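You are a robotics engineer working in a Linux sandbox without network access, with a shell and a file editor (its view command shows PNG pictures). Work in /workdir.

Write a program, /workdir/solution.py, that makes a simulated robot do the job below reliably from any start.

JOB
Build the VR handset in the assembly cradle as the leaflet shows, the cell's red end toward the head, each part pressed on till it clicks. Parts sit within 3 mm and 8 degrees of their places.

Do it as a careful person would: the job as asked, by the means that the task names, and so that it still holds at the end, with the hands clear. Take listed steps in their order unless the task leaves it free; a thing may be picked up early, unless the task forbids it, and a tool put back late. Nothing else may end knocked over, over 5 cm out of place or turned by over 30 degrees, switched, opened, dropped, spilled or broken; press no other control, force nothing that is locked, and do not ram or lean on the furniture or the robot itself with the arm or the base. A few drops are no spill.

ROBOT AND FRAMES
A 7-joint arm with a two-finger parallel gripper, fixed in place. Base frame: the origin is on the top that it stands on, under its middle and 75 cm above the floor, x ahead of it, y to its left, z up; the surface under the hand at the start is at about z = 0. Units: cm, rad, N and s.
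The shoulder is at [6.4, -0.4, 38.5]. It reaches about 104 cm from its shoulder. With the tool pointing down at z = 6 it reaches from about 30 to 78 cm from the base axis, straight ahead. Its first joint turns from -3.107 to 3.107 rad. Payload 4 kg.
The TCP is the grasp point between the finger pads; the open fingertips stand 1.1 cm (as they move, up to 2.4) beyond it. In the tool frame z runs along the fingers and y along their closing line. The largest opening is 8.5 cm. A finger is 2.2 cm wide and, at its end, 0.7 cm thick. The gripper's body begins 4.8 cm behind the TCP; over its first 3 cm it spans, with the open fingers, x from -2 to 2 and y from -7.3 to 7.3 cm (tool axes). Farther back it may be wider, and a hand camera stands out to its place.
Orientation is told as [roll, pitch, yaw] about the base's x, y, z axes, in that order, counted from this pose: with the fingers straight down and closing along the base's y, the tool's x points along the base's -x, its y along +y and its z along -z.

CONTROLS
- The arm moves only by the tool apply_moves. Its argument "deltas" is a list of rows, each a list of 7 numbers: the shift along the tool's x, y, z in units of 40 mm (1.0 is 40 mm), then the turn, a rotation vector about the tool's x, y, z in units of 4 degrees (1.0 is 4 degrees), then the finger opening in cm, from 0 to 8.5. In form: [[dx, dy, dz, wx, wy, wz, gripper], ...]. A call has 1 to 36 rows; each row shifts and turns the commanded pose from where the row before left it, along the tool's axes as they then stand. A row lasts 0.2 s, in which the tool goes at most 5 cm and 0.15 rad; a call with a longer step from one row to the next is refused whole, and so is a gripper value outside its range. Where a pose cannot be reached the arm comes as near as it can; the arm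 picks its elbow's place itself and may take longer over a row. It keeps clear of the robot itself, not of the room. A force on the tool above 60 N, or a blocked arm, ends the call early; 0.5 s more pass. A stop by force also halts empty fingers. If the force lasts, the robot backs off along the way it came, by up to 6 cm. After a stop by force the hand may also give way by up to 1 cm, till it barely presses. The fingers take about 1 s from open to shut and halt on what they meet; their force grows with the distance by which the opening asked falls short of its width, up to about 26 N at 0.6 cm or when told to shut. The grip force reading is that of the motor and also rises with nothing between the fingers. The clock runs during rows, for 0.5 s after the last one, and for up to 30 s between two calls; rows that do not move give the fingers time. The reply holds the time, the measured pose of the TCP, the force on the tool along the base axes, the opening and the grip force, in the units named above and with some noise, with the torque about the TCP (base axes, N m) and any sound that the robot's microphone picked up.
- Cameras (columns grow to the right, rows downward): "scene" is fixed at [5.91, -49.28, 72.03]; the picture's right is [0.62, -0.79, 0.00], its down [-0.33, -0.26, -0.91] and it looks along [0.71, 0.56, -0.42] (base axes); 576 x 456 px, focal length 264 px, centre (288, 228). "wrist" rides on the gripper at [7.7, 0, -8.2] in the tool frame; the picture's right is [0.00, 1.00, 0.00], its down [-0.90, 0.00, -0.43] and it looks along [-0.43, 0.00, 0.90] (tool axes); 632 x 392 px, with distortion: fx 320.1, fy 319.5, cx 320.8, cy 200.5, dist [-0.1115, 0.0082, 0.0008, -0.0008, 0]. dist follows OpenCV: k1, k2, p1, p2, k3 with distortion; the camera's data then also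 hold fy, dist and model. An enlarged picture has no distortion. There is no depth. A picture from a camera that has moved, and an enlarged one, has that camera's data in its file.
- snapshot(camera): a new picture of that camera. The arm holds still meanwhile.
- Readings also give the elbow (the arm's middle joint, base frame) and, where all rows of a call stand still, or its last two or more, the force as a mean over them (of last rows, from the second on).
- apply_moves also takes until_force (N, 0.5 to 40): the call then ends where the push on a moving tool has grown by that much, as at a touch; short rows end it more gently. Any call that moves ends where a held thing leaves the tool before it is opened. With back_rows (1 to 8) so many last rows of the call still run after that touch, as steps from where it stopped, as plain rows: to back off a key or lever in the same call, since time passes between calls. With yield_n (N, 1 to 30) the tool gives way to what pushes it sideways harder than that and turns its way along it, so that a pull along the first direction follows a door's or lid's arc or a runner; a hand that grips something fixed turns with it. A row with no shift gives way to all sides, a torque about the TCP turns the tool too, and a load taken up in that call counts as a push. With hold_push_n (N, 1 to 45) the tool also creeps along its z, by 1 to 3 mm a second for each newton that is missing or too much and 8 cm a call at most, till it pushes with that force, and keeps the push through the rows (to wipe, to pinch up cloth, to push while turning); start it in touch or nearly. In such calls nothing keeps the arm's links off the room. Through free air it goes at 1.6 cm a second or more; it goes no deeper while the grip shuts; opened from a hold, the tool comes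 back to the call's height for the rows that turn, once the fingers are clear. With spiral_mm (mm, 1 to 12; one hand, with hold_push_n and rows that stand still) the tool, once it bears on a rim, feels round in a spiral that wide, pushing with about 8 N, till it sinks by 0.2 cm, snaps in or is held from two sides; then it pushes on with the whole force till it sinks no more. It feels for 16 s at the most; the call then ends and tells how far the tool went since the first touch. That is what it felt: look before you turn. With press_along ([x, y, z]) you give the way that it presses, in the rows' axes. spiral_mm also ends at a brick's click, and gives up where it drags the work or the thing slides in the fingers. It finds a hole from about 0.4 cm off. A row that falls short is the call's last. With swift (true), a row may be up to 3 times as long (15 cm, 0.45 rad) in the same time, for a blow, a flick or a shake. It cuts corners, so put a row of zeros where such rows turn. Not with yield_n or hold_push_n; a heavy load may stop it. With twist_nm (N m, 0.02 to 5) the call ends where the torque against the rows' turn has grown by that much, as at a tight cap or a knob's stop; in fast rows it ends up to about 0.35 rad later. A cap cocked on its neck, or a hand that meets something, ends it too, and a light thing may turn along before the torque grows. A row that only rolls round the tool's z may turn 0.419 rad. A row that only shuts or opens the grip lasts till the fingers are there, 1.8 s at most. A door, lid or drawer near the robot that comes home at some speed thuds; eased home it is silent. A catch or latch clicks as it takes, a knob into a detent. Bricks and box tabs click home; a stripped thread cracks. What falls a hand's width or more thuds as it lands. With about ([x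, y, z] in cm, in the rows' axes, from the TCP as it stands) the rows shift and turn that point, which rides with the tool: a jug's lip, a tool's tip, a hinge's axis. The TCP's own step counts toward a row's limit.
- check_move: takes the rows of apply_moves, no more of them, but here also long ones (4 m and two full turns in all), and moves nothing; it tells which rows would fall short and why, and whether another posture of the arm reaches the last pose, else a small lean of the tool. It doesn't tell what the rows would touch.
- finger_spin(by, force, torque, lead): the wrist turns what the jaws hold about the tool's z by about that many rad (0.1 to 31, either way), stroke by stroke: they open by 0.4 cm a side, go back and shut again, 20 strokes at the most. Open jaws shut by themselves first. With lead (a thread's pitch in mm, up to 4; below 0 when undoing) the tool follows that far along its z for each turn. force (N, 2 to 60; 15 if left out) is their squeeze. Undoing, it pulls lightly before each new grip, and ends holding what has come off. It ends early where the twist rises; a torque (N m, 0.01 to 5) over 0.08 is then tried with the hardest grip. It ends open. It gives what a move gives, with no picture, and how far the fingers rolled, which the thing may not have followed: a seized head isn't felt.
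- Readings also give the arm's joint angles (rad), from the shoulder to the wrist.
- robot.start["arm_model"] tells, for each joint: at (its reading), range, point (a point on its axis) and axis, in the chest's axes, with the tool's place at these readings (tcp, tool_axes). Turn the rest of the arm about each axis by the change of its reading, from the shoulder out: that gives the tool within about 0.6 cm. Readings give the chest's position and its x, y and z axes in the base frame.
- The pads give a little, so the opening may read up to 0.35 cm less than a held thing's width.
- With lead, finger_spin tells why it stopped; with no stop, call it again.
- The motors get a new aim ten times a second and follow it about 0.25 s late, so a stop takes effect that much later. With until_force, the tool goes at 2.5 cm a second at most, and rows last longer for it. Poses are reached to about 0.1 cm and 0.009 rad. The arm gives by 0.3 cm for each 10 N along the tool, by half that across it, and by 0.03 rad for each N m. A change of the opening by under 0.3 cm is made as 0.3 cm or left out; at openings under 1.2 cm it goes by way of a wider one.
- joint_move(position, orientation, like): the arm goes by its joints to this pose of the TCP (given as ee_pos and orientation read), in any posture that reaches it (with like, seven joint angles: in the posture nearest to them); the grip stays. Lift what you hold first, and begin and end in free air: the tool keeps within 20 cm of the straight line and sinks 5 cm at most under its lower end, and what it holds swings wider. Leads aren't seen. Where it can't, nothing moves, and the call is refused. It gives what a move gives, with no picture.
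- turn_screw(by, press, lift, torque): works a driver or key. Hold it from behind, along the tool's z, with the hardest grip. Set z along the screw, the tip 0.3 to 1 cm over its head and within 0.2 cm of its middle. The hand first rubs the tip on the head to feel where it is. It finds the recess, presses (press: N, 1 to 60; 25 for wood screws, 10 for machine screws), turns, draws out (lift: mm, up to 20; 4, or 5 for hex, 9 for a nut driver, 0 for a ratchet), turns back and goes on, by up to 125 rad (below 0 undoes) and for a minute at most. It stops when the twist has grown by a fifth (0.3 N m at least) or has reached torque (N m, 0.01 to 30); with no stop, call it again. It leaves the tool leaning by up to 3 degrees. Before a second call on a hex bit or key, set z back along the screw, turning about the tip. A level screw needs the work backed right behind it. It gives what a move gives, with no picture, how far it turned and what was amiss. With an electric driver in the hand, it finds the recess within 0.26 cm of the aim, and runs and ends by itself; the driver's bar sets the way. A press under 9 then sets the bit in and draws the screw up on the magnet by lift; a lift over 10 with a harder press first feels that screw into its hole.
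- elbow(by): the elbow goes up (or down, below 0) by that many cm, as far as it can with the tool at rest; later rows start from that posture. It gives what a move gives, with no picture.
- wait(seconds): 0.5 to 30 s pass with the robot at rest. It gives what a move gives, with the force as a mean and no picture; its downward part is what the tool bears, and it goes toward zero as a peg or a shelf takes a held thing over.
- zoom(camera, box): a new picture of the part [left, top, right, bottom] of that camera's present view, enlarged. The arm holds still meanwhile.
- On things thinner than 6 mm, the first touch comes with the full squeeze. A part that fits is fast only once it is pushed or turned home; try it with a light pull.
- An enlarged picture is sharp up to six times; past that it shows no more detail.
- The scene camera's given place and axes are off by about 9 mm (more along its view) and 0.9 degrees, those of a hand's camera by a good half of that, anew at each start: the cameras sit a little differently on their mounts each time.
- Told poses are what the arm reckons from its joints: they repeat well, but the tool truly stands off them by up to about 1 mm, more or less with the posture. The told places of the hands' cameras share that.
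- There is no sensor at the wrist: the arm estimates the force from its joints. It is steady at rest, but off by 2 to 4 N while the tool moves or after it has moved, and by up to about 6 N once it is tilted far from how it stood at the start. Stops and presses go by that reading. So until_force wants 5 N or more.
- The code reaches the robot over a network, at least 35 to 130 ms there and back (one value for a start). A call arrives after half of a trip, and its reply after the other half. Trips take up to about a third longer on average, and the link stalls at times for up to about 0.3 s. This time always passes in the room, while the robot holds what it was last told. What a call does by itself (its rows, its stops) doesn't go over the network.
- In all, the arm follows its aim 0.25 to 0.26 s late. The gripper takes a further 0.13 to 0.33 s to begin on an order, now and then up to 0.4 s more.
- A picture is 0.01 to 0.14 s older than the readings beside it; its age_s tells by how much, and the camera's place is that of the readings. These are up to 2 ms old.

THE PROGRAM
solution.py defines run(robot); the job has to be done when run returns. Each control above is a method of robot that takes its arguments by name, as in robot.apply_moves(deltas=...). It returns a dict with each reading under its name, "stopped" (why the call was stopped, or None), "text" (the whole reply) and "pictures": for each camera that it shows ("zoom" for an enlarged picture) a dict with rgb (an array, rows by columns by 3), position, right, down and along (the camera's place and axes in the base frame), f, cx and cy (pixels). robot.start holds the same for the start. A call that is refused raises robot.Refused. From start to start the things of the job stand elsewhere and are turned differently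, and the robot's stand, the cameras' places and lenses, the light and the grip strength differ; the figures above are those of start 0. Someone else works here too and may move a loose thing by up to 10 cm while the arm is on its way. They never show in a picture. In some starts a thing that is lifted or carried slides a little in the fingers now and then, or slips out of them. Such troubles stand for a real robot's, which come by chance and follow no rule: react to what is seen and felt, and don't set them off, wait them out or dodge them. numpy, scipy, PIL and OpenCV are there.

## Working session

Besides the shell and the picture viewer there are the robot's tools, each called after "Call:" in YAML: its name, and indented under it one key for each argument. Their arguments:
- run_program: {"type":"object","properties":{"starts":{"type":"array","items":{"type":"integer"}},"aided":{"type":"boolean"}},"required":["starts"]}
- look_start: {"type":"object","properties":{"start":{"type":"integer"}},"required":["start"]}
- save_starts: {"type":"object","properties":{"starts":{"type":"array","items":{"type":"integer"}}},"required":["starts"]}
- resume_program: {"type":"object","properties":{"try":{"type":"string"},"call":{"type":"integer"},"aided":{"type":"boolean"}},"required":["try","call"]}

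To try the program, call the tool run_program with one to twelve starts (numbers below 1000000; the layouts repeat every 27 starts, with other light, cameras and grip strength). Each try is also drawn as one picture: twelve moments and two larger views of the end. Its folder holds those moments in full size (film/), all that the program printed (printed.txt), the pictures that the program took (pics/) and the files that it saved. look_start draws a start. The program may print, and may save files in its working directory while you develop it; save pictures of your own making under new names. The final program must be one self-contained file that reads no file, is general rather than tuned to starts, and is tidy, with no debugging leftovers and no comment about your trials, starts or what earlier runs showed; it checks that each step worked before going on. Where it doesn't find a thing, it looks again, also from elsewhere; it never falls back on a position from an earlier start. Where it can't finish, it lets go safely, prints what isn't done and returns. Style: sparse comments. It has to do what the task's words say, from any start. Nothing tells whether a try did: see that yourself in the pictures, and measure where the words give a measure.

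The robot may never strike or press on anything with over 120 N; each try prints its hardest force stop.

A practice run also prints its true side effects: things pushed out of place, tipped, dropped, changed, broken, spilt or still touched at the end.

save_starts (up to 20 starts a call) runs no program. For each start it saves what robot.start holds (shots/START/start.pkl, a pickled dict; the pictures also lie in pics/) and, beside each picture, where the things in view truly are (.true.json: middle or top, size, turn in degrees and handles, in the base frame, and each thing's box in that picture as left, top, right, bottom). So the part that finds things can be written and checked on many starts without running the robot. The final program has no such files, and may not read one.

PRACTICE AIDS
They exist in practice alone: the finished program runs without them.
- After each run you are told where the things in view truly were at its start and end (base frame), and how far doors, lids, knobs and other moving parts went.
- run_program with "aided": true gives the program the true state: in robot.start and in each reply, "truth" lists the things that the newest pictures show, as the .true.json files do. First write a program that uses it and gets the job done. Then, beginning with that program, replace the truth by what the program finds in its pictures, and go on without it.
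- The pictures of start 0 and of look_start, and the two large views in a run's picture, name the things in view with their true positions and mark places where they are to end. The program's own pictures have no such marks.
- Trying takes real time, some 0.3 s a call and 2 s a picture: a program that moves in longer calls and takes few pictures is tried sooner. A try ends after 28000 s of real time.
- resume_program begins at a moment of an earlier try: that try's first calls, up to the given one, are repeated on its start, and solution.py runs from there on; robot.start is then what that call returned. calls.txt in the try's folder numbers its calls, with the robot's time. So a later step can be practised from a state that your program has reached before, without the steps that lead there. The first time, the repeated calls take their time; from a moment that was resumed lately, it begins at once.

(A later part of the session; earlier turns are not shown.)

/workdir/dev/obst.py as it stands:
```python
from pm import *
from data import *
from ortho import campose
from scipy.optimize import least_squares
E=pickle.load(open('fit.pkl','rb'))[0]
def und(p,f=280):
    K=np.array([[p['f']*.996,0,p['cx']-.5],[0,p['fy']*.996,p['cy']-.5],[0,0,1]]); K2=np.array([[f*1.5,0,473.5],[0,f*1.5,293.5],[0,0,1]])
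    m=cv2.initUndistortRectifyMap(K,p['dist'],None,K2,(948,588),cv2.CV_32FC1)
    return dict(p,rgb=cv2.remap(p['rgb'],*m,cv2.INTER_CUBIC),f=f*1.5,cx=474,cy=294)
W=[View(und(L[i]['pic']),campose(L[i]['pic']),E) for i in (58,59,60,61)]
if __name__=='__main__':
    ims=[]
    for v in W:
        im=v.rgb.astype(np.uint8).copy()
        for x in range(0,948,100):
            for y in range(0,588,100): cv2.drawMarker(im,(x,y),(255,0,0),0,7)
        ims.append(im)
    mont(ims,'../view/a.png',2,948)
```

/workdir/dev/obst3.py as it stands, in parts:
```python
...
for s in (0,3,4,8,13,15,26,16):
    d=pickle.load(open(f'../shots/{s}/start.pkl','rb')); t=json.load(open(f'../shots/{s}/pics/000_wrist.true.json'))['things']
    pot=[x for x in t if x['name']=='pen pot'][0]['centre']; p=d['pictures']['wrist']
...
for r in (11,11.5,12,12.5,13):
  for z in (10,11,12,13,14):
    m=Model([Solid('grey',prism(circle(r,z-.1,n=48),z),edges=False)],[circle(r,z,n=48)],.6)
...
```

View /workdir/view/a.png

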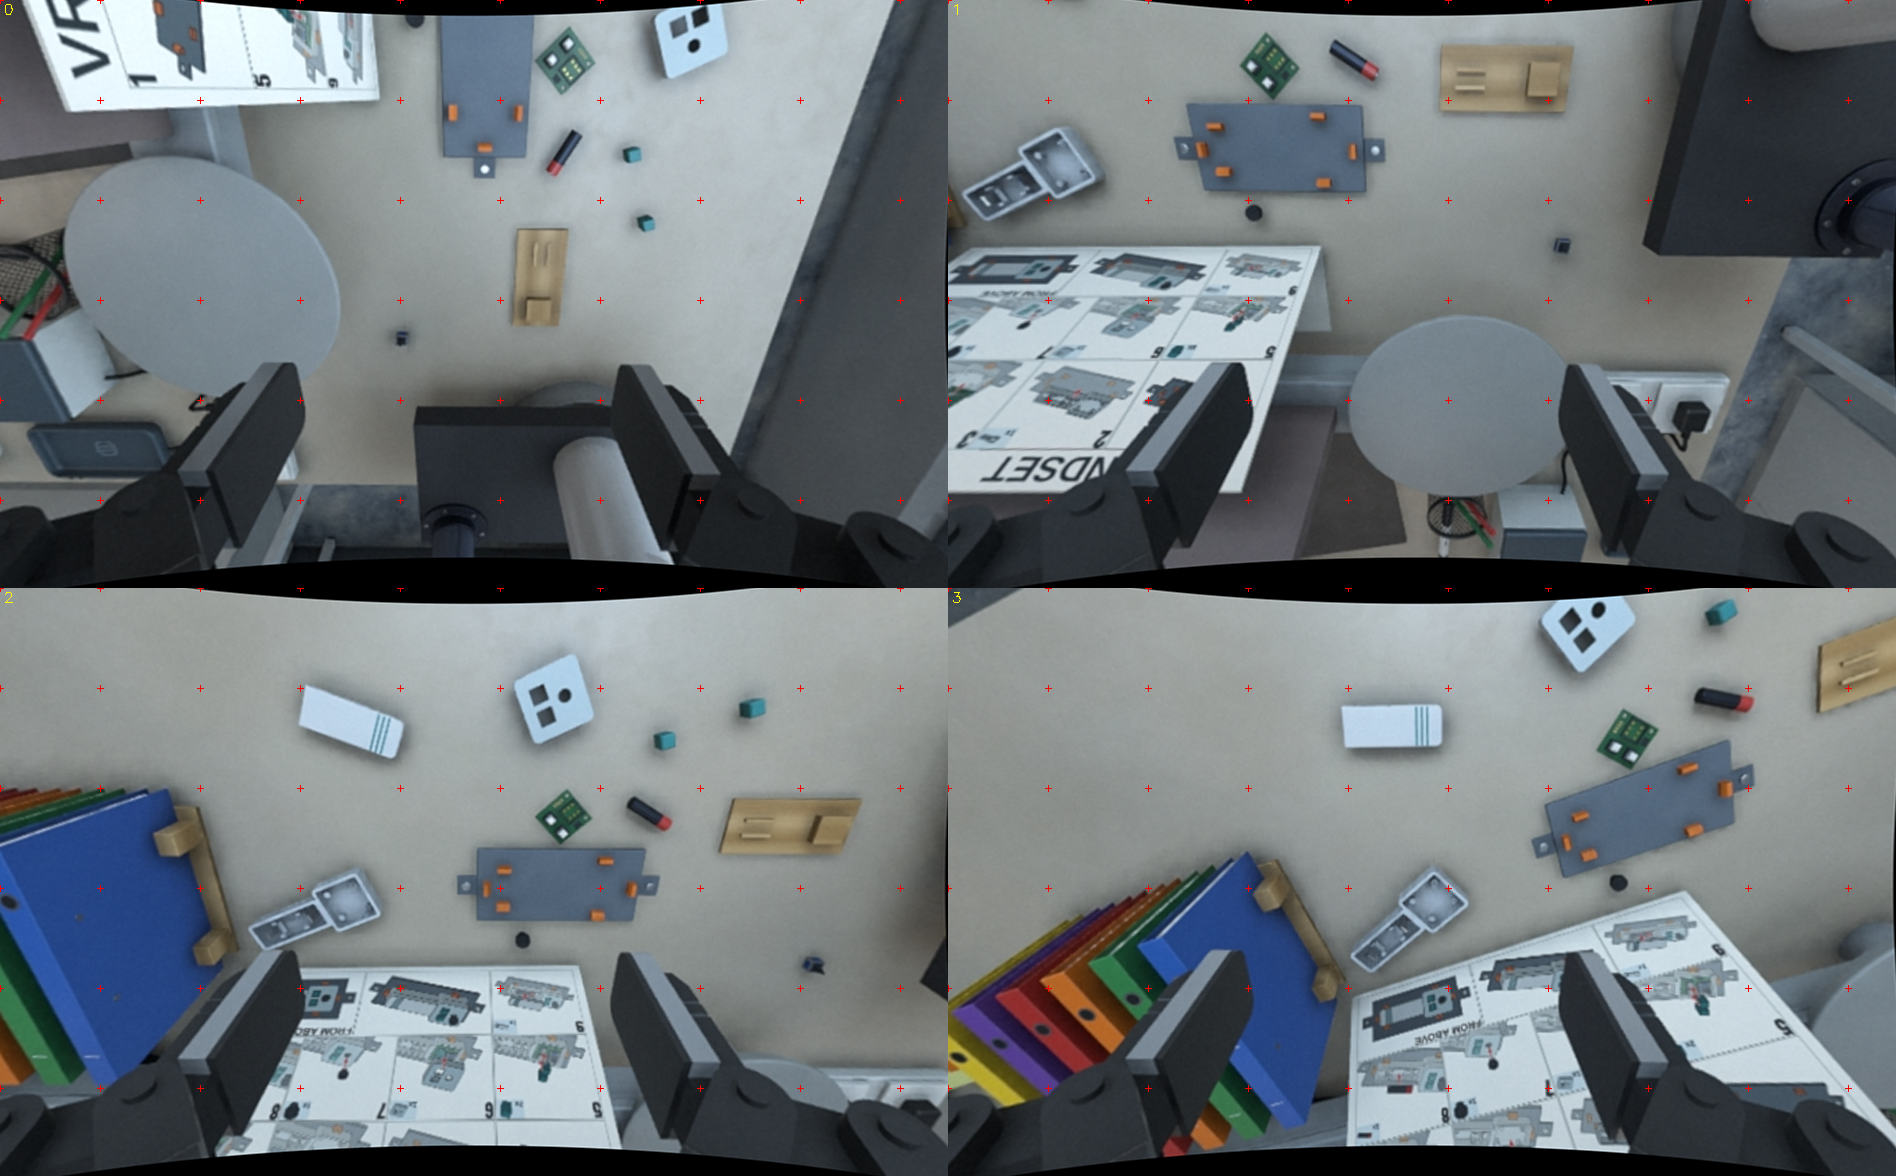

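```bash
cd /workdir/dev; rm ../view/a.png; sed -i "s/000_wrist.true/000_scene.true/; s/,26,16)/,26)/; s/for z in (10,11,12,13,14)/for z in (10,11,12,13,14,15)/" obst3.py; python3 obst3.py
```

```text
(np.float64(0.547802325084242), 12.5, 12, array([30.07, 39.81]), array([0.34, 0.27]))
(np.float64(0.5459677942816925), 13, 11, array([29.89, 40.32]), array([0.45, 0.41]))
(np.float64(0.4974677424617069), 12, 13, array([30.12, 39.09]), array([0.51, 0.41]))
(np.float64(0.45537682955076203), 13, 12, array([29.54, 40.  ]), array([0.27, 0.21]))
(np.float64(0.45378567230845196), 11.5, 14, array([29.93, 38.68]), array([0.66, 0.34]))
(np.float64(0.4387377588830051), 12.5, 13, array([29.82, 39.23]), array([0.28, 0.35]))
```

View /workdir/view/a.png

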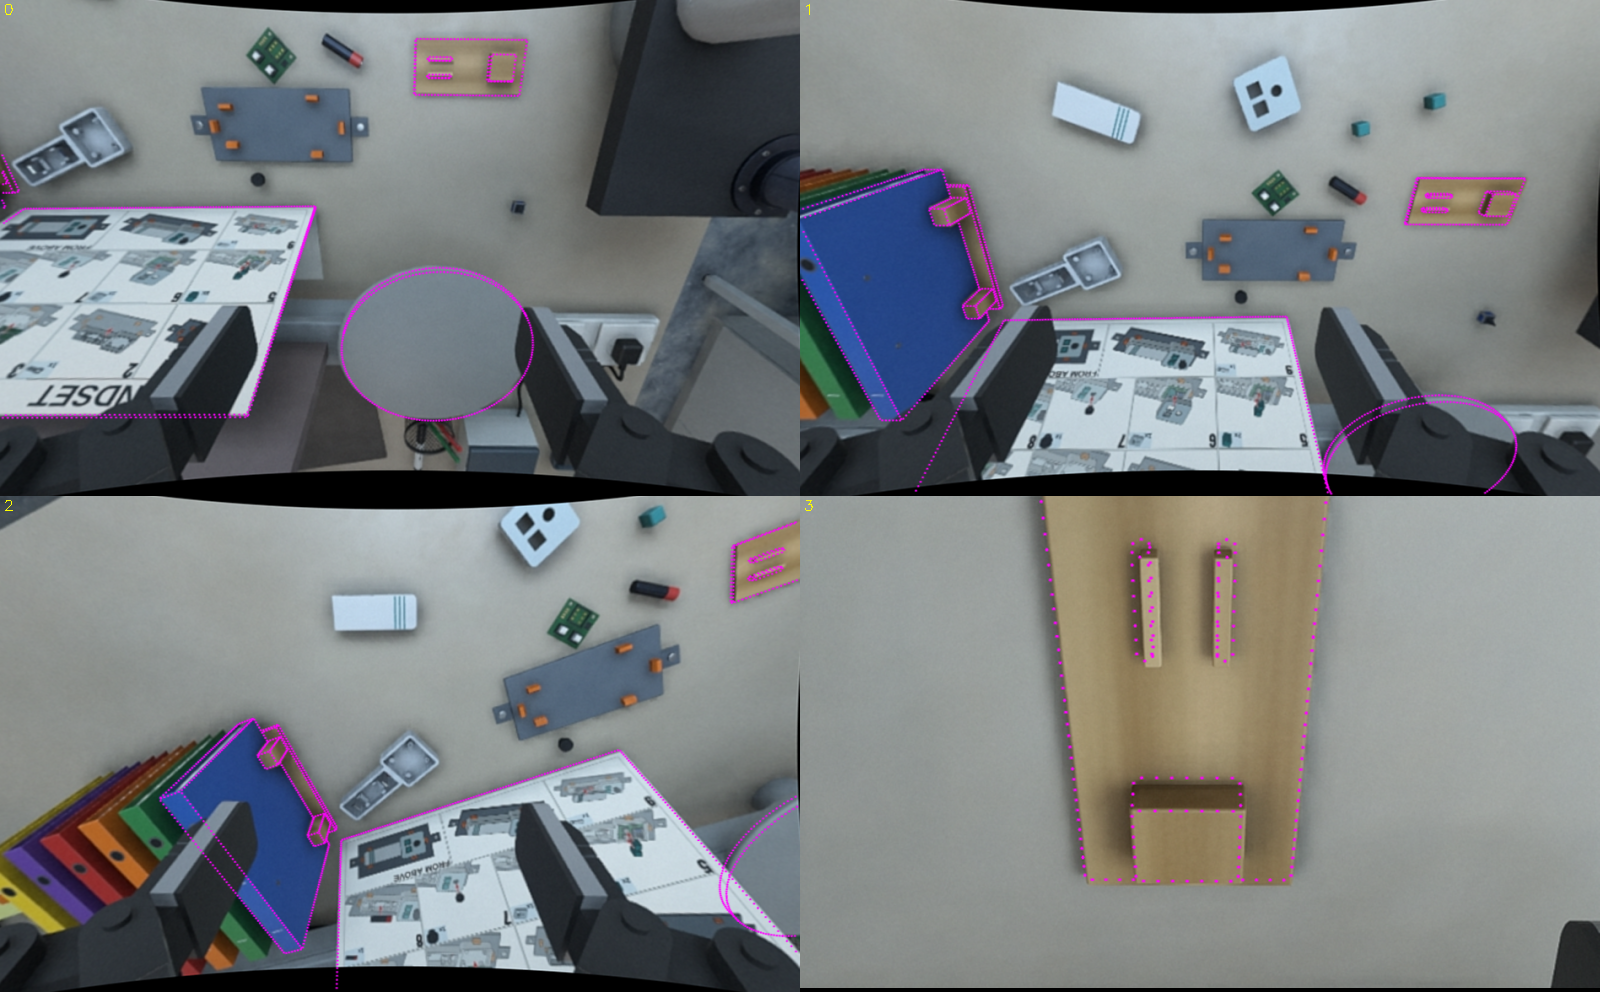

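```bash
cd /workdir && ls && cat src/a_geom.py
```

```text
dev
pics
runs
shots
solution.py
src
start0
view
"""Builds the VR handset in its cradle, guided by edge models fitted to hand camera pictures."""
import math
from math import pi

import cv2
import numpy as np
from scipy.spatial import ConvexHull
from scipy.spatial.transform import Rotation


# ---------------------------------------------------------------- poses (4x4, cm)

def pose(at=(0, 0, 0), turn=(0, 0, 0)):
    T = np.eye(4)
    T[:3, :3] = cv2.Rodrigues(np.array(turn, float))[0]
    T[:3, 3] = at
    return T


def flat(x=0.0, y=0.0, z=0.0, yaw=0.0):
    return pose((x, y, z), (0, 0, yaw))


def inv(T):
    out = np.eye(4)
    out[:3, :3] = T[:3, :3].T
    out[:3, 3] = -T[:3, :3].T @ T[:3, 3]
    return out


def apply(T, points):
    return np.asarray(points, float) @ T[:3, :3].T + T[:3, 3]


def rotvec(T):
    return Rotation.from_matrix(T[:3, :3]).as_rotvec()


def twist(T):
    return np.r_[T[:3, 3], rotvec(T)]


def heading(T):
    return math.atan2(T[1, 0], T[0, 0])


def tilt(T):
    return math.acos(np.clip(T[2, 2], -1, 1))


def wrap(angle):
    return (angle + pi) % (2 * pi) - pi


def norm(v):
    return np.linalg.norm(v, axis=-1)


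def unit(v):
    return v / np.maximum(norm(v), 1e-9)[..., None]


# ---------------------------------------------------------------- shapes

def rect(x0, x1, y0, y1, z, radii=0.0):
    points = []
    corners = [(x1, y1, -1, -1), (x0, y1, 1, -1), (x0, y0, 1, 1), (x1, y0, -1, 1)]
    for k, ((x, y, sx, sy), r) in enumerate(zip(corners, np.broadcast_to(radii, 4))):
        for a in (k + np.linspace(0, 1, 4 if r else 1)) * pi / 2:
            points.append((x + r * (sx + math.cos(a)), y + r * (sy + math.sin(a)), z))
    return np.array(points)


def square(half, z, x=0.0, y=0.0, radius=0.0):
    return rect(x - half, x + half, y - half, y + half, z, radius)


def circle(r, z, x=0.0, y=0.0, n=24):
    a = np.arange(n) * 2 * pi / n
    return np.c_[x + r * np.cos(a), y + r * np.sin(a), np.full(n, float(z))]


def prism(ring, z):
    return np.vstack([ring, np.c_[ring[:, :2], np.full(len(ring), z)]])


def box(x0, x1, y0, y1, z0, z1):
    return prism(rect(x0, x1, y0, y1, z0), z1)


class Solid:
    """A convex piece of a thing. With edges=False it only hides and obstructs."""

    def __init__(self, colour, *rings, edges=True):
        self.colour = colour
        self.points = np.vstack(rings)
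        self.hull = ConvexHull(self.points)
        self.planes = np.unique(self.hull.equations.round(5), axis=0)
        self.edges = edges

    def creases(self):
        normals = self.hull.equations[:, :3]
        for f, (corners, others) in enumerate(zip(self.hull.simplices, self.hull.neighbors)):
            for k, g in enumerate(others):
                if f < g and normals[f] @ normals[g] < 0.9999:
                    a, b = self.points[np.delete(corners, k)]
                    yield a, b, normals[f], normals[g]


class Model:
    """Convex pieces and drawn loops, sampled into edge points and coloured skin points."""

    def __init__(self, solids, loops=(), step=0.2):
        self.solids = solids
        self.planes = np.vstack([s.planes for s in solids]).astype(np.float32)
        self.firsts = np.cumsum([0] + [len(s.planes) for s in solids[:-1]])
        corners = np.vstack([s.points for s in solids])
        self.corners = corners[ConvexHull(corners).vertices]
        self.centre = (corners.min(0) + corners.max(0)) / 2
        self.radius = norm(corners - self.centre).max()
        self._sample_edges(loops, step)
        self._sample_skin(step)

    def _sample_edges(self, loops, step):
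        up = np.array([0.0, 0.0, 1.0])
        segments = [c for s in self.solids if s.edges for c in s.creases()]
        segments += [(a, b, up, -up) for loop in loops for a, b in zip(loop, np.roll(loop, -1, 0))]
        rows = []
        for a, b, left, right in segments:
            n = int(norm(b - a) / step + 0.7)
            rows += [np.r_[a + (b - a) * (k + 0.5) / n, unit(b - a), left, right] for k in range(n)]
        self.points, self.tangents, self.left, self.right = np.split(np.reshape(rows, (-1, 12)), 4, axis=1)
        self.sharp = (self.left * self.right).sum(1) < 0.84

    def _sample_skin(self, step):
        rng = np.random.default_rng(0)
        points, colours = [], []
        for s in self.solids:
            tri = s.points[s.hull.simplices]
            area = norm(np.cross(tri[:, 1] - tri[:, 0], tri[:, 2] - tri[:, 0])) / 2
            n = int(area.sum() / (1.6 * step) ** 2) + 1
            faces = np.searchsorted(np.cumsum(area), (np.arange(n) + 0.5) / n * area.sum())
            points.append((tri[faces] * rng.dirichlet([1, 1, 1], n)[:, :, None]).sum(1))
            colours += [s.colour] * n
        self.skin, self.colours = np.vstack(points), np.array(colours)

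    def distance(self, points):
        """A lower bound of each point's distance from the model; negative inside."""
        d = np.float32(points) @ self.planes[:, :3].T + self.planes[:, 3]
        return np.maximum.reduceat(d, self.firsts, axis=1).min(1)

    def hides(self, eye, points, grow=-0.004):
        """Which of the points lie behind the model as seen from the eye (model frame)."""
        start = self.planes[:, :3] @ np.float32(eye) + self.planes[:, 3] - np.float32(grow)
        rate = np.float32(points - eye) @ self.planes[:, :3].T
        rate[rate == 0] = 1e-9
        t = -start / rate
        enter = np.maximum.reduceat(np.where(rate < 0, t, 0), self.firsts, axis=1)
        leave = np.minimum.reduceat(np.where(rate > 0, t, 1), self.firsts, axis=1)
        return (np.maximum(enter, 0) < np.minimum(leave, 1)).any(1)

    def outline(self, eye):
        """Indices of the edge points that show from the eye."""
        sight = self.points - eye
        rim = (self.left * sight).sum(1) * (self.right * sight).sum(1) < 0
        ids = np.flatnonzero(self.sharp | rim)
        return ids[~self.hides(eye, self.points[ids])]
```

```bash
cd /workdir && cat src/b_models.py && cat src/c_view.py
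```

```text
# ---------------------------------------------------------------- the things of the job
# A part's origin is under its middle; once fitted, its x points from the head to the handle's end.

def cradle_shape():
    plate = [rect(-9.14 + d, 9.14 - d, -4.45 + d, 4.45 - d, z, 0.2)
             for d, z in ((0, 0.15), (0, 0.45), (0.03, 0.55), (0.1, 0.62), (0.2, 0.65))]
    solids = [Solid("slate", *plate), Solid("slate", box(-11.33, 11.33, -1.17, 1.17, 0, 0.28))]
    stop = np.vstack([box(0, 0.72, -0.7, 0.7, 0.65, 1.22), rect(0.28, 0.72, -0.7, 0.7, 1.64)])
    for s in (1, -1):
        for x, y, yaw in ((7.63 * s, 0, (1 - s) * pi / 2), (-4.65, 2.95 * s, s * pi / 2), (6.35, 1.84 * s, s * pi / 2)):
            solids.append(Solid("orange", apply(flat(x, y, 0, yaw), stop)))
    return solids, []


def shell_shape():
    head, handle = rect(-7.55, -1.75, -2.9, 2.9, 2, 0.55), rect(-1.75, 7.55, -1.8, 1.8, 2, (0.6, 0, 0, 0.6))
    solids = [Solid("shade", prism(ring * (1, 1, 0), 0.3), edges=False) for ring in (head, handle)]
    walls = [(-7.55, -7.19, -2.6, 2.6), (-2.11, -1.75, -2.6, 2.6), (-2, -1.35, -1.7, 1.7), (7.14, 7.55, -1.45, 1.45)]
    loops = [np.vstack([head, handle[5:], handle[:5]]), square(2.54, 2, -4.65, 0, 0.2),
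             rect(-1.345, 7.135, -1.44, 1.44, 2, 0.2)]
    for s in (1, -1):
        walls += [(-7.25, -2.05, 2.54 * s, 2.9 * s), (-2, 7.2, 1.44 * s, 1.8 * s)]
        solids += [Solid("shade", prism(circle(0.355, 0.3, x, 1.6 * s, 12), 1.47)) for x in (-6.36, -2.95)]
        loops += [rect(x - 0.3, x + 0.3, 0.87 * s, 1.045 * s, 2) for x in (1.15, 4.35)]
    return solids + [Solid("pale", box(*wall, 0, 1.99), edges=False) for wall in walls], loops


def board_shape():
    solids = [Solid("green", prism(square(2.14, 0), 0.16)), Solid("black", box(-1, -0.2, 1.3, 1.9, 0.16, 0.26))]
    solids += [Solid("black", apply(flat(-1, 0, 0, k * pi / 2), box(0.85, 1, -1, 1, 0.16, 0.46)), edges=False)
               for k in range(4)]
    loops = [square(half, z, -1) for half in (0.845, 1.0) for z in (0.16, 0.46)]
    loops += [rect(x - 0.08, x + 0.08, -1.81, -1.47, 0.26) for x in (-1.02, -0.72, -0.42, -0.12)]
    for s in (1, -1):
        solids.append(Solid("black", prism(square(0.59, 0.16, 1.1, s), 0.565)))
        solids.append(Solid("pale", prism(square(0.355, 0.565, 1.1, s), 1.085), square(0.305, 1.32, 1.1, s)))
        loops += [circle(0.217, 0.16, -1.72, 1.61 * s, 10)] + [square(0.11, 0.165, x, s / 2) for x in (-1.5, -1, -0.5)]
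    return solids, loops


def module_shape():
    solids = [Solid("metal", prism(square(0.8, 0), 1.12)),
              Solid("black", prism(square(0.63, 1.1), 1.13), edges=False),
              Solid("black", prism(circle(0.366, 1.12, n=12), 1.66)),
              Solid("black", prism(circle(0.203, 1.66, n=12), 2.21), circle(0.1, 2.39, n=12))]
    panel = [(0.81, y, z) for y, z in ((-0.505, 0.21), (0.505, 0.21), (0.505, 0.98), (-0.505, 0.98))]
    return solids, [square(0.63, 1.13)] + [apply(flat(yaw=k * pi / 2), panel) for k in range(4)]


def key_shape():
    return [Solid("teal", square(0.635, 0), square(0.651, 1.78), square(0.53, 1.9))], []


def plate_shape():
    solids = [Solid("pale", prism(square(2.9, 0.4, radius=0.52), 1.8)),
              Solid("shade", prism(square(2.45, 0), 0.4), edges=False)]
    holes = [circle(0.612, 1.805, -1, 0, 12)] + [square(0.736, 1.805, 1.1, s, 0.08) for s in (1, -1)]
    return solids + [Solid("hole", prism(hole, 1.7), edges=False) for hole in holes], holes


def cap_shape():
    rings = [circle(r, z) for r, z in ((0.77, 0.69), (0.86, 0.73), (0.905, 0.82), (0.905, 1.36), (0.85, 1.49),
                                       (0.7, 1.56))]
    return [Solid("black", prism(circle(0.55, 0), 0.75)), Solid("black", *rings)], []


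def cell_shape():
    lying = pose((0, 0, 0.7), (0, pi / 2, 0))
    pieces = (("metal", 0.25, -2.5, -2.325), ("red", 0.68, -2.325, -1.085), ("black", 0.68, -1.085, 2.5))
    return [Solid(colour, apply(lying, prism(circle(r, a), b))) for colour, r, a, b in pieces], []


def cover_shape():
    solids = [Solid("pale", prism(rect(-4.6, 4.6, -1.79, 1.79, 0.42, (0.6, 0, 0, 0.6)), 1.48)),
              Solid("shade", box(-4.1, 4.1, -1.3, 1.3, 0, 0.42), edges=False)]
    stripes = [rect(x - 0.094, x + 0.094, -1.695, 1.695, 1.54) for x in (2.215, 2.715, 3.215)]
    return solids + [Solid("stripe", prism(stripe, 1.45), edges=False) for stripe in stripes], stripes


def rest_shape():
    pieces = [(-6.5, 6.5, -3, 3, 0, 0.3), (-5.1, -2.3, -1.4, 1.4, 0.3, 1.5), (2.2, 5, 0.75, 1.1, 0.3, 1),
              (2.2, 5, -1.1, -0.75, 0.3, 1)]
    return [Solid("wood", box(*piece)) for piece in pieces], []


def leaflet_shape():
    sheet = Solid("paper", rect(-21, 21, -5.95, -5.65, 0.05), rect(-21, 21, 1.8, 2.1, 28.45))
    return [sheet, Solid("any", rect(-21, 21, -5.6, 5.9, 0), rect(-20, 20, 1, 1.1, 24), edges=False)], []


def binders_shape():
    return [Solid("blue", box(-1.1, 1.1, -11.1, 11.1, 0.8, 17.6)),
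            Solid("any", box(1.2, 26, -11, 11, 0.8, 17.5), edges=False),
            Solid("wood", box(-3.2, 25.2, -9, 9, 0, 0.8)),
            Solid("wood", box(-3, -1.3, 5.6, 7.6, 0.8, 5)), Solid("wood", box(-3, -1.3, -7.6, -5.6, 0.8, 5))], []


def stand_shape():
    return [Solid("grey", prism(circle(12.5, 11, n=48), 12)), Solid("any", prism(circle(4, 0), 11), edges=False)], []


# ---------------------------------------------------------------- pictures

def sample(image, uv):
    uv = np.float32(uv)
    return cv2.remap(image, uv[..., 0], uv[..., 1], cv2.INTER_LINEAR, borderMode=cv2.BORDER_REPLICATE)


class View:
    """An undistorted picture of the hand camera, with the tool's pose when it was taken."""

    def __init__(self, picture, tool, mount):
        self.rgb = np.float32(picture["rgb"])
        self.size = np.array(self.rgb.shape[1::-1])
        self.f = picture["f"]
        self.middle = np.array([picture["cx"], picture["cy"]]) - 0.5
        self.tool = tool
        self.camera = tool @ mount
        self.smooth = cv2.GaussianBlur(self.rgb, (0, 0), 0.8)
        self.blockers = []

    @property
    def eye(self):
        return self.camera[:3, 3]

    def pixels(self, in_camera):
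        return in_camera[..., :2] / np.maximum(in_camera[..., 2:], 0.1) * self.f + self.middle

    def project(self, points):
        return self.pixels(apply(inv(self.camera), points))

    def onto(self, uv, z):
        """Where the sight lines through these pixels meet the height z."""
        xy = (np.asarray(uv, float) - self.middle) / self.f
        rays = xy @ self.camera[:3, :2].T + self.camera[:3, 2]
        return self.eye + rays * ((z - self.eye[2]) / np.minimum(rays[..., 2:], -1e-3))

    def inside(self, uv, margin=2):
        return ((uv > margin) & (uv < self.size - 1 - margin)).all(-1)

    def blocked(self, points, others=()):
        hidden = np.zeros(len(points), bool)
        for model, T, grow in [*self.blockers, *others]:
            back = inv(T)
            hidden |= model.hides(apply(back, self.eye), apply(back, points), grow)
        return hidden

    def expected(self, model, T, others=(), most=700):
        """The visible edge points of a model: in its own frame, in pixels, and their normals."""
        to_camera = inv(self.camera) @ T
        ids = model.outline(inv(to_camera)[:3, 3])
        ids = ids[self.inside(self.pixels(apply(to_camera, model.points[ids])))]
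        ids = ids[~self.blocked(apply(T, model.points[ids]), others)]
        if len(ids) > most:
            ids = ids[np.linspace(0, len(ids) - 1, most).astype(int)]
        points = model.points[ids]
        placed = apply(to_camera, points)
        uv = self.pixels(placed)
        along = self.pixels(apply(to_camera, points + 0.01 * model.tangents[ids])) - uv
        keep = norm(along) * placed[:, 2] / self.f > 0.0025
        return points[keep], uv[keep], unit(along[keep])[:, ::-1] * (1, -1)

    def edges_near(self, uv, normals, reach):
        """For each point, the offset along its normal to the likeliest edge, and that edge's strength."""
        half = int(reach) + 3
        offsets = np.arange(-half, half + 1.0)
        line = uv[:, None] + offsets[:, None] * normals[:, None]
        side = (normals[:, ::-1] * (1, -1))[:, None]
        profile = sum(sample(self.smooth, line + k * side) for k in (-2, 0, 2)) / 3
        slope = norm(profile[:, 2:] - profile[:, :-2])
        before, here, after = slope[:, :-2], slope[:, 1:-1], slope[:, 2:]
        ratio = here / (4 + 0.06 * profile[:, 2:-2].mean(2))
        strength = ratio ** 2 / (1 + ratio ** 2) * ((here >= before) & (here > after))
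        best = (strength * ratio ** 0.25 * np.exp(-(offsets[2:-2] / reach) ** 2)).argmax(1)
        at = np.arange(len(uv)), best
        bend = np.maximum(2 * here[at] - before[at] - after[at], 1e-6)
        return offsets[2:-2][best] + np.clip((after[at] - before[at]) / (2 * bend), -0.5, 0.5), strength[at]

    def match(self, model, T, reach, others=()):
        """Pairs the model's visible edge points with picture edges at most `reach` cm away."""
        points, uv, normals = self.expected(model, T, others)
        if len(points) < 8:
            return None
        pixels = max(1.5, reach * self.f / norm(T[:3, 3] - self.eye))
        offsets, strength = self.edges_near(uv, normals, pixels)
        return Match(self, points, uv + offsets[:, None] * normals, normals, strength, pixels)


class Match:
    def __init__(self, view, points, found, normals, strength, reach):
        self.view, self.points, self.found, self.normals, self.strength = view, points, found, normals, strength
        self.scale = max(0.7, reach / 2.5)

    def misses(self, to_camera, zoom=1.0):
        uv = self.view.pixels(apply(to_camera, self.points) * (zoom, zoom, 1))
        return ((uv - self.found) * self.normals).sum(1) / self.scale


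def robust_fit(misses, strength, x, spread):
    """Gauss-Newton steps on edge misses, with x drawn toward zero as its spread says."""
    for _ in range(3):
        r = misses(x)
        J = np.array([(misses(x + 1e-5 * e) - r) / 1e-5 for e in np.eye(len(x))]).T
        w = 0.4 * (strength / (1 + r * r)) ** 2
        prior = 1 / np.square(spread)
        x = x - np.linalg.solve(J.T @ (J * w[:, None]) + np.diag(prior), J.T @ (w * r) + prior * x)
    return x


def refine(views, model, start, spread, reaches=(0.25, 0.15, 0.08, 0.05, 0.03), others=(), axes=np.eye(4)):
    """Fits a model's pose to the pictures. Returns it with the share of its edges that were found."""
    pivot = axes.copy()
    pivot[:3, 3] = apply(start, model.centre)
    rest = inv(pivot) @ start

    def moved(x):
        return pivot @ pose(x[:3], x[3:]) @ rest

    def misses(x):
        T = moved(x)
        return np.concatenate([m.misses(inv(m.view.camera) @ T) for m in matches])

    x = np.zeros(6)
    for reach in reaches:
        matches = [m for m in (view.match(model, moved(x), reach, others) for view in views) if m]
        if not matches:
            return start, 0.0
        strength = np.concatenate([m.strength for m in matches])
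        x = robust_fit(misses, strength, x, spread)
    return moved(x), float(np.mean(np.minimum(1.5 * strength, 1) / (1 + misses(x) ** 4)))
```

```bash
cd /workdir && cat dev/base.py && cat dev/data.py && cat dev/mont.py && ls dev runs view shots/1 shots/1/pics
```

```text
import math, pickle
import numpy as np, cv2
from scipy.spatial.transform import Rotation as Rot
DOWN = np.diag([-1.0, 1.0, -1.0])
def tool_rot(yaw, pitch=0.0, roll=0.0):
    return Rot.from_euler('xyz', [roll, pitch, yaw]).as_matrix() @ DOWN
class Arm:
    def __init__(s, robot):
        s.robot = robot; s.take(robot.start); s.grip = 8.5
    def take(s, r):
        s.r = r; s.p = np.array(r['ee_pos'], float)
        s.R = Rot.from_euler('xyz', r['orientation']).as_matrix() @ DOWN
        return r
    def rows(s, way, step=4.0, turn=0.14):
        p, R, out = s.p, s.R, []
        for q, Q in way:
            q = np.array(q, float)
            w = Rot.from_matrix(R.T @ Q).as_rotvec()
            n = max(1, math.ceil(np.linalg.norm(q - p) / step), math.ceil(np.linalg.norm(w) / turn))
            d = (q - p) / n
            for i in range(n):
                out.append([*(R.T @ d / 4), *(np.degrees(w / n) / 4), s.grip])
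                R = R @ Rot.from_rotvec(w / n).as_matrix()
            p = q
        return [[float(v) for v in r] for r in out]
    def go(s, q, Q=None, step=4.0, **kw):
        rows = s.rows([(q, s.R if Q is None else Q)], step)
        for i in range(0, len(rows), 36):
            r = s.take(s.robot.apply_moves(deltas=rows[i:i + 36], **kw))
            if r['stopped']: print('STOP', r['stopped']); break
        return r
    def split(s, p, R):
        z = -R[:, 2]; ax = np.cross([0, 0, 1], z); n = np.linalg.norm(ax)
        t = ax / n * math.atan2(n, z[2]) if n > 1e-9 else np.zeros(3)
        Y = Rot.from_rotvec(-t).as_matrix() @ R
        az = math.atan2(p[1], p[0] - 6)
        return az + (math.atan2(-Y[1, 0], -Y[0, 0]) - az) % (2 * math.pi), t
    def glide(s, *way, step=4.0, **kw):
        p = s.p; y, t = s.split(p, s.R); pts = []
        for q, Q in way:
            q = np.array(q, float); y2, t2 = s.split(q, Q)
            n = max(1, math.ceil(np.linalg.norm(q - p) / step), math.ceil((abs(y2 - y) + np.linalg.norm(t2 - t)) / .135))
            for u in np.arange(1, n + 1) / n:
                pts.append((p + u * (q - p), Rot.from_rotvec(t + u * (t2 - t)).as_matrix() @ tool_rot(y + u * (y2 - y))))
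            p, y, t = q, y2, t2
        for i in range(0, len(pts), 33):
            r = s.take(s.robot.apply_moves(deltas=s.rows(pts[i:i + 33], 4.8, .149), **kw))
            if r['stopped'] or 'out of reach' in r['text']: print('STOP', r['text']); break
        return r
    def fk(s, q):
        m = s.robot.start['arm_model']
        R, t = np.eye(3), np.zeros(3); pts, axs = [], []
        for a0, p, ax, a in zip(m['at'], m['point'], m['axis'], q):
            p, ax = np.array(p), np.array(ax) / np.linalg.norm(ax)
            pts.append(R @ p + t); axs.append(R @ ax)
            J = Rot.from_rotvec(ax * (a - a0)).as_matrix()
            t = R @ (p - J @ p) + t; R = R @ J
        c = np.array(s.robot.start['chest position'])
        return R @ np.array(m['tcp']) + t + c, R @ np.array(m['tool_axes']).T, np.array(pts) + c, np.array(axs)
    def ik(s, p, Q):
        az = math.atan2(p[1], p[0] - 6)
        yaw = math.atan2(-Q[1, 0], -Q[0, 0])
        q = np.array([az, 0.7, 0, 1.6, 0, 0.8, (yaw - az) % (2 * math.pi) - math.pi])
        lim = np.array(s.robot.start['arm_model']['range'])
        for i in range(80):
            t, R, pts, axs = s.fk(q)
            e = np.r_[(np.array(p) - t) / 30, Rot.from_matrix(Q @ R.T).as_rotvec()]
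            if np.linalg.norm(e) < 1e-4: break
            J = np.vstack([np.cross(axs, t - pts).T / 30, axs.T]) * [1, 1, .2, 1, 1, 1, 1]
            d = J.T @ np.linalg.solve(J @ J.T + 1e-3 * np.eye(6), e) * [1, 1, .2, 1, 1, 1, 1]
            q = np.clip(q + np.clip(d, -.3, .3), lim[:, 0] + .03, lim[:, 1] - .03)
        return q, np.linalg.norm(e)
    def jump(s, p, Q):
        q, e = s.ik(p, Q)
        o = Rot.from_matrix(Q @ DOWN).as_euler('xyz')
        r = s.take(s.robot.joint_move(position=[float(v) for v in p], orientation=[float(v) for v in o], like=[float(v) for v in q]))
        print('jump', np.round(p, 1), np.round(q, 2), round(e, 4), r['joint angles'], r['time'], r['stopped'])
        return r
CAM = np.array([7.7, 0, -8.2]); ALONG = np.array([-0.4288, 0, 0.9034])
def project(pic, P):
    d = np.atleast_2d(P) - pic['position']
    x, y = d @ pic['right'] / (d @ pic['along']), d @ pic['down'] / (d @ pic['along'])
    if 'dist' in pic:
        k1, k2, p1, p2, k3 = pic['dist']; r2 = x * x + y * y; g = 1 + k1 * r2 + k2 * r2 ** 2
        x, y = x * g + 2 * p1 * x * y + p2 * (r2 + 2 * x * x), y * g + p1 * (r2 + 2 * y * y) + 2 * p2 * x * y
    return np.c_[pic['f'] * x + pic['cx'], pic.get('fy', pic['f']) * y + pic['cy']]
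LOG = []
def closeup(a, c, rad, tag=''):
    w = dict(a.robot.start['pictures']['wrist'])
    w.update(position=a.p + a.R @ CAM, right=a.R @ [0, 1, 0], along=a.R @ ALONG, down=a.R @ np.cross(ALONG, [0, 1, 0]))
    u, v = project(w, c)[0]
    h = max(33, 320 * rad / ((np.array(c) - w['position']) @ w['along'])); W = h * 632 / 392
    box = [int(max(0, u - W)), int(max(0, v - h)), int(min(632, u + W)), int(min(392, v + h))]
    r = a.robot.zoom(camera='wrist', box=box)
    LOG.append(dict(tag=tag, pic=r['pictures']['zoom'], p=a.p, R=a.R, truth=r.get('truth')))
    return r
import pickle, numpy as np, cv2
L=[l for l in pickle.load(open('/workdir/runs/005_start1/log.pkl','rb')) if l['tag'].startswith('cradle')]+pickle.load(open('/workdir/runs/006_start1/log.pkl','rb'))
def mont(ims,out,cols,w=632,names=None):
    h=int(w*392/632); o=[]
    for i,im in enumerate(ims):
        s=min(w/im.shape[1],h/im.shape[0]); im=cv2.resize(im,None,fx=s,fy=s,interpolation=cv2.INTER_AREA if s<1 else cv2.INTER_CUBIC)[:h,:w]
        c=np.zeros((h,w,3),np.uint8); c[:im.shape[0],:im.shape[1]]=im[:,:,::-1]
        cv2.putText(c,str(names[i] if names is not None else i),(3,14),0,.5,(0,255,255),1); o.append(c)
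    while len(o)%cols:o.append(o[0]*0)
    cv2.imwrite(out,np.vstack([np.hstack(o[i:i+cols]) for i in range(0,len(o),cols)]))
import sys, cv2, numpy as np, os
# mont.py out cols width files...
out, cols, w = sys.argv[1], int(sys.argv[2]), int(sys.argv[3]); fs = sys.argv[4:]
ims = []
h = None
for f in fs:
    im = cv2.imread(f)
    if h is None: h = int(round(im.shape[0] * w / im.shape[1]))
    s = min(w / im.shape[1], h / im.shape[0])
    im = cv2.resize(im, None, fx=s, fy=s, interpolation=cv2.INTER_AREA if s < 1 else cv2.INTER_CUBIC)[:h, :w]
    c = np.zeros((h, w, 3), np.uint8); c[:im.shape[0], :im.shape[1]] = im
    cv2.putText(c, os.path.basename(f)[:-4], (3, 14), 0, 0.45, (0, 255, 255), 1)
    ims.append(c)
while len(ims) % cols: ims.append(np.zeros_like(ims[0]))
cv2.imwrite(out, np.vstack([np.hstack(ims[i:i + cols]) for i in range(0, len(ims), cols)]))
dev:
E.npy
base.py
cal0.py
data.py
fit.pkl
fitm.py
mont.py
obst.py
obst2.py
obst3.py
ortho.py
pm.py

runs:
003_start1
004_start1
005_start1
006_start1
007_start1
008_start1

shots/1:
pics
start.pkl

shots/1/pics:
000_scene.json
000_scene.png
000_scene.true.json
000_wrist.json
000_wrist.png
000_wrist.true.json

view:
a.png
b.png
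scene0.png
scene1.png
scene2.png
wrist0.png
wrist1.png
wrist2.png
```

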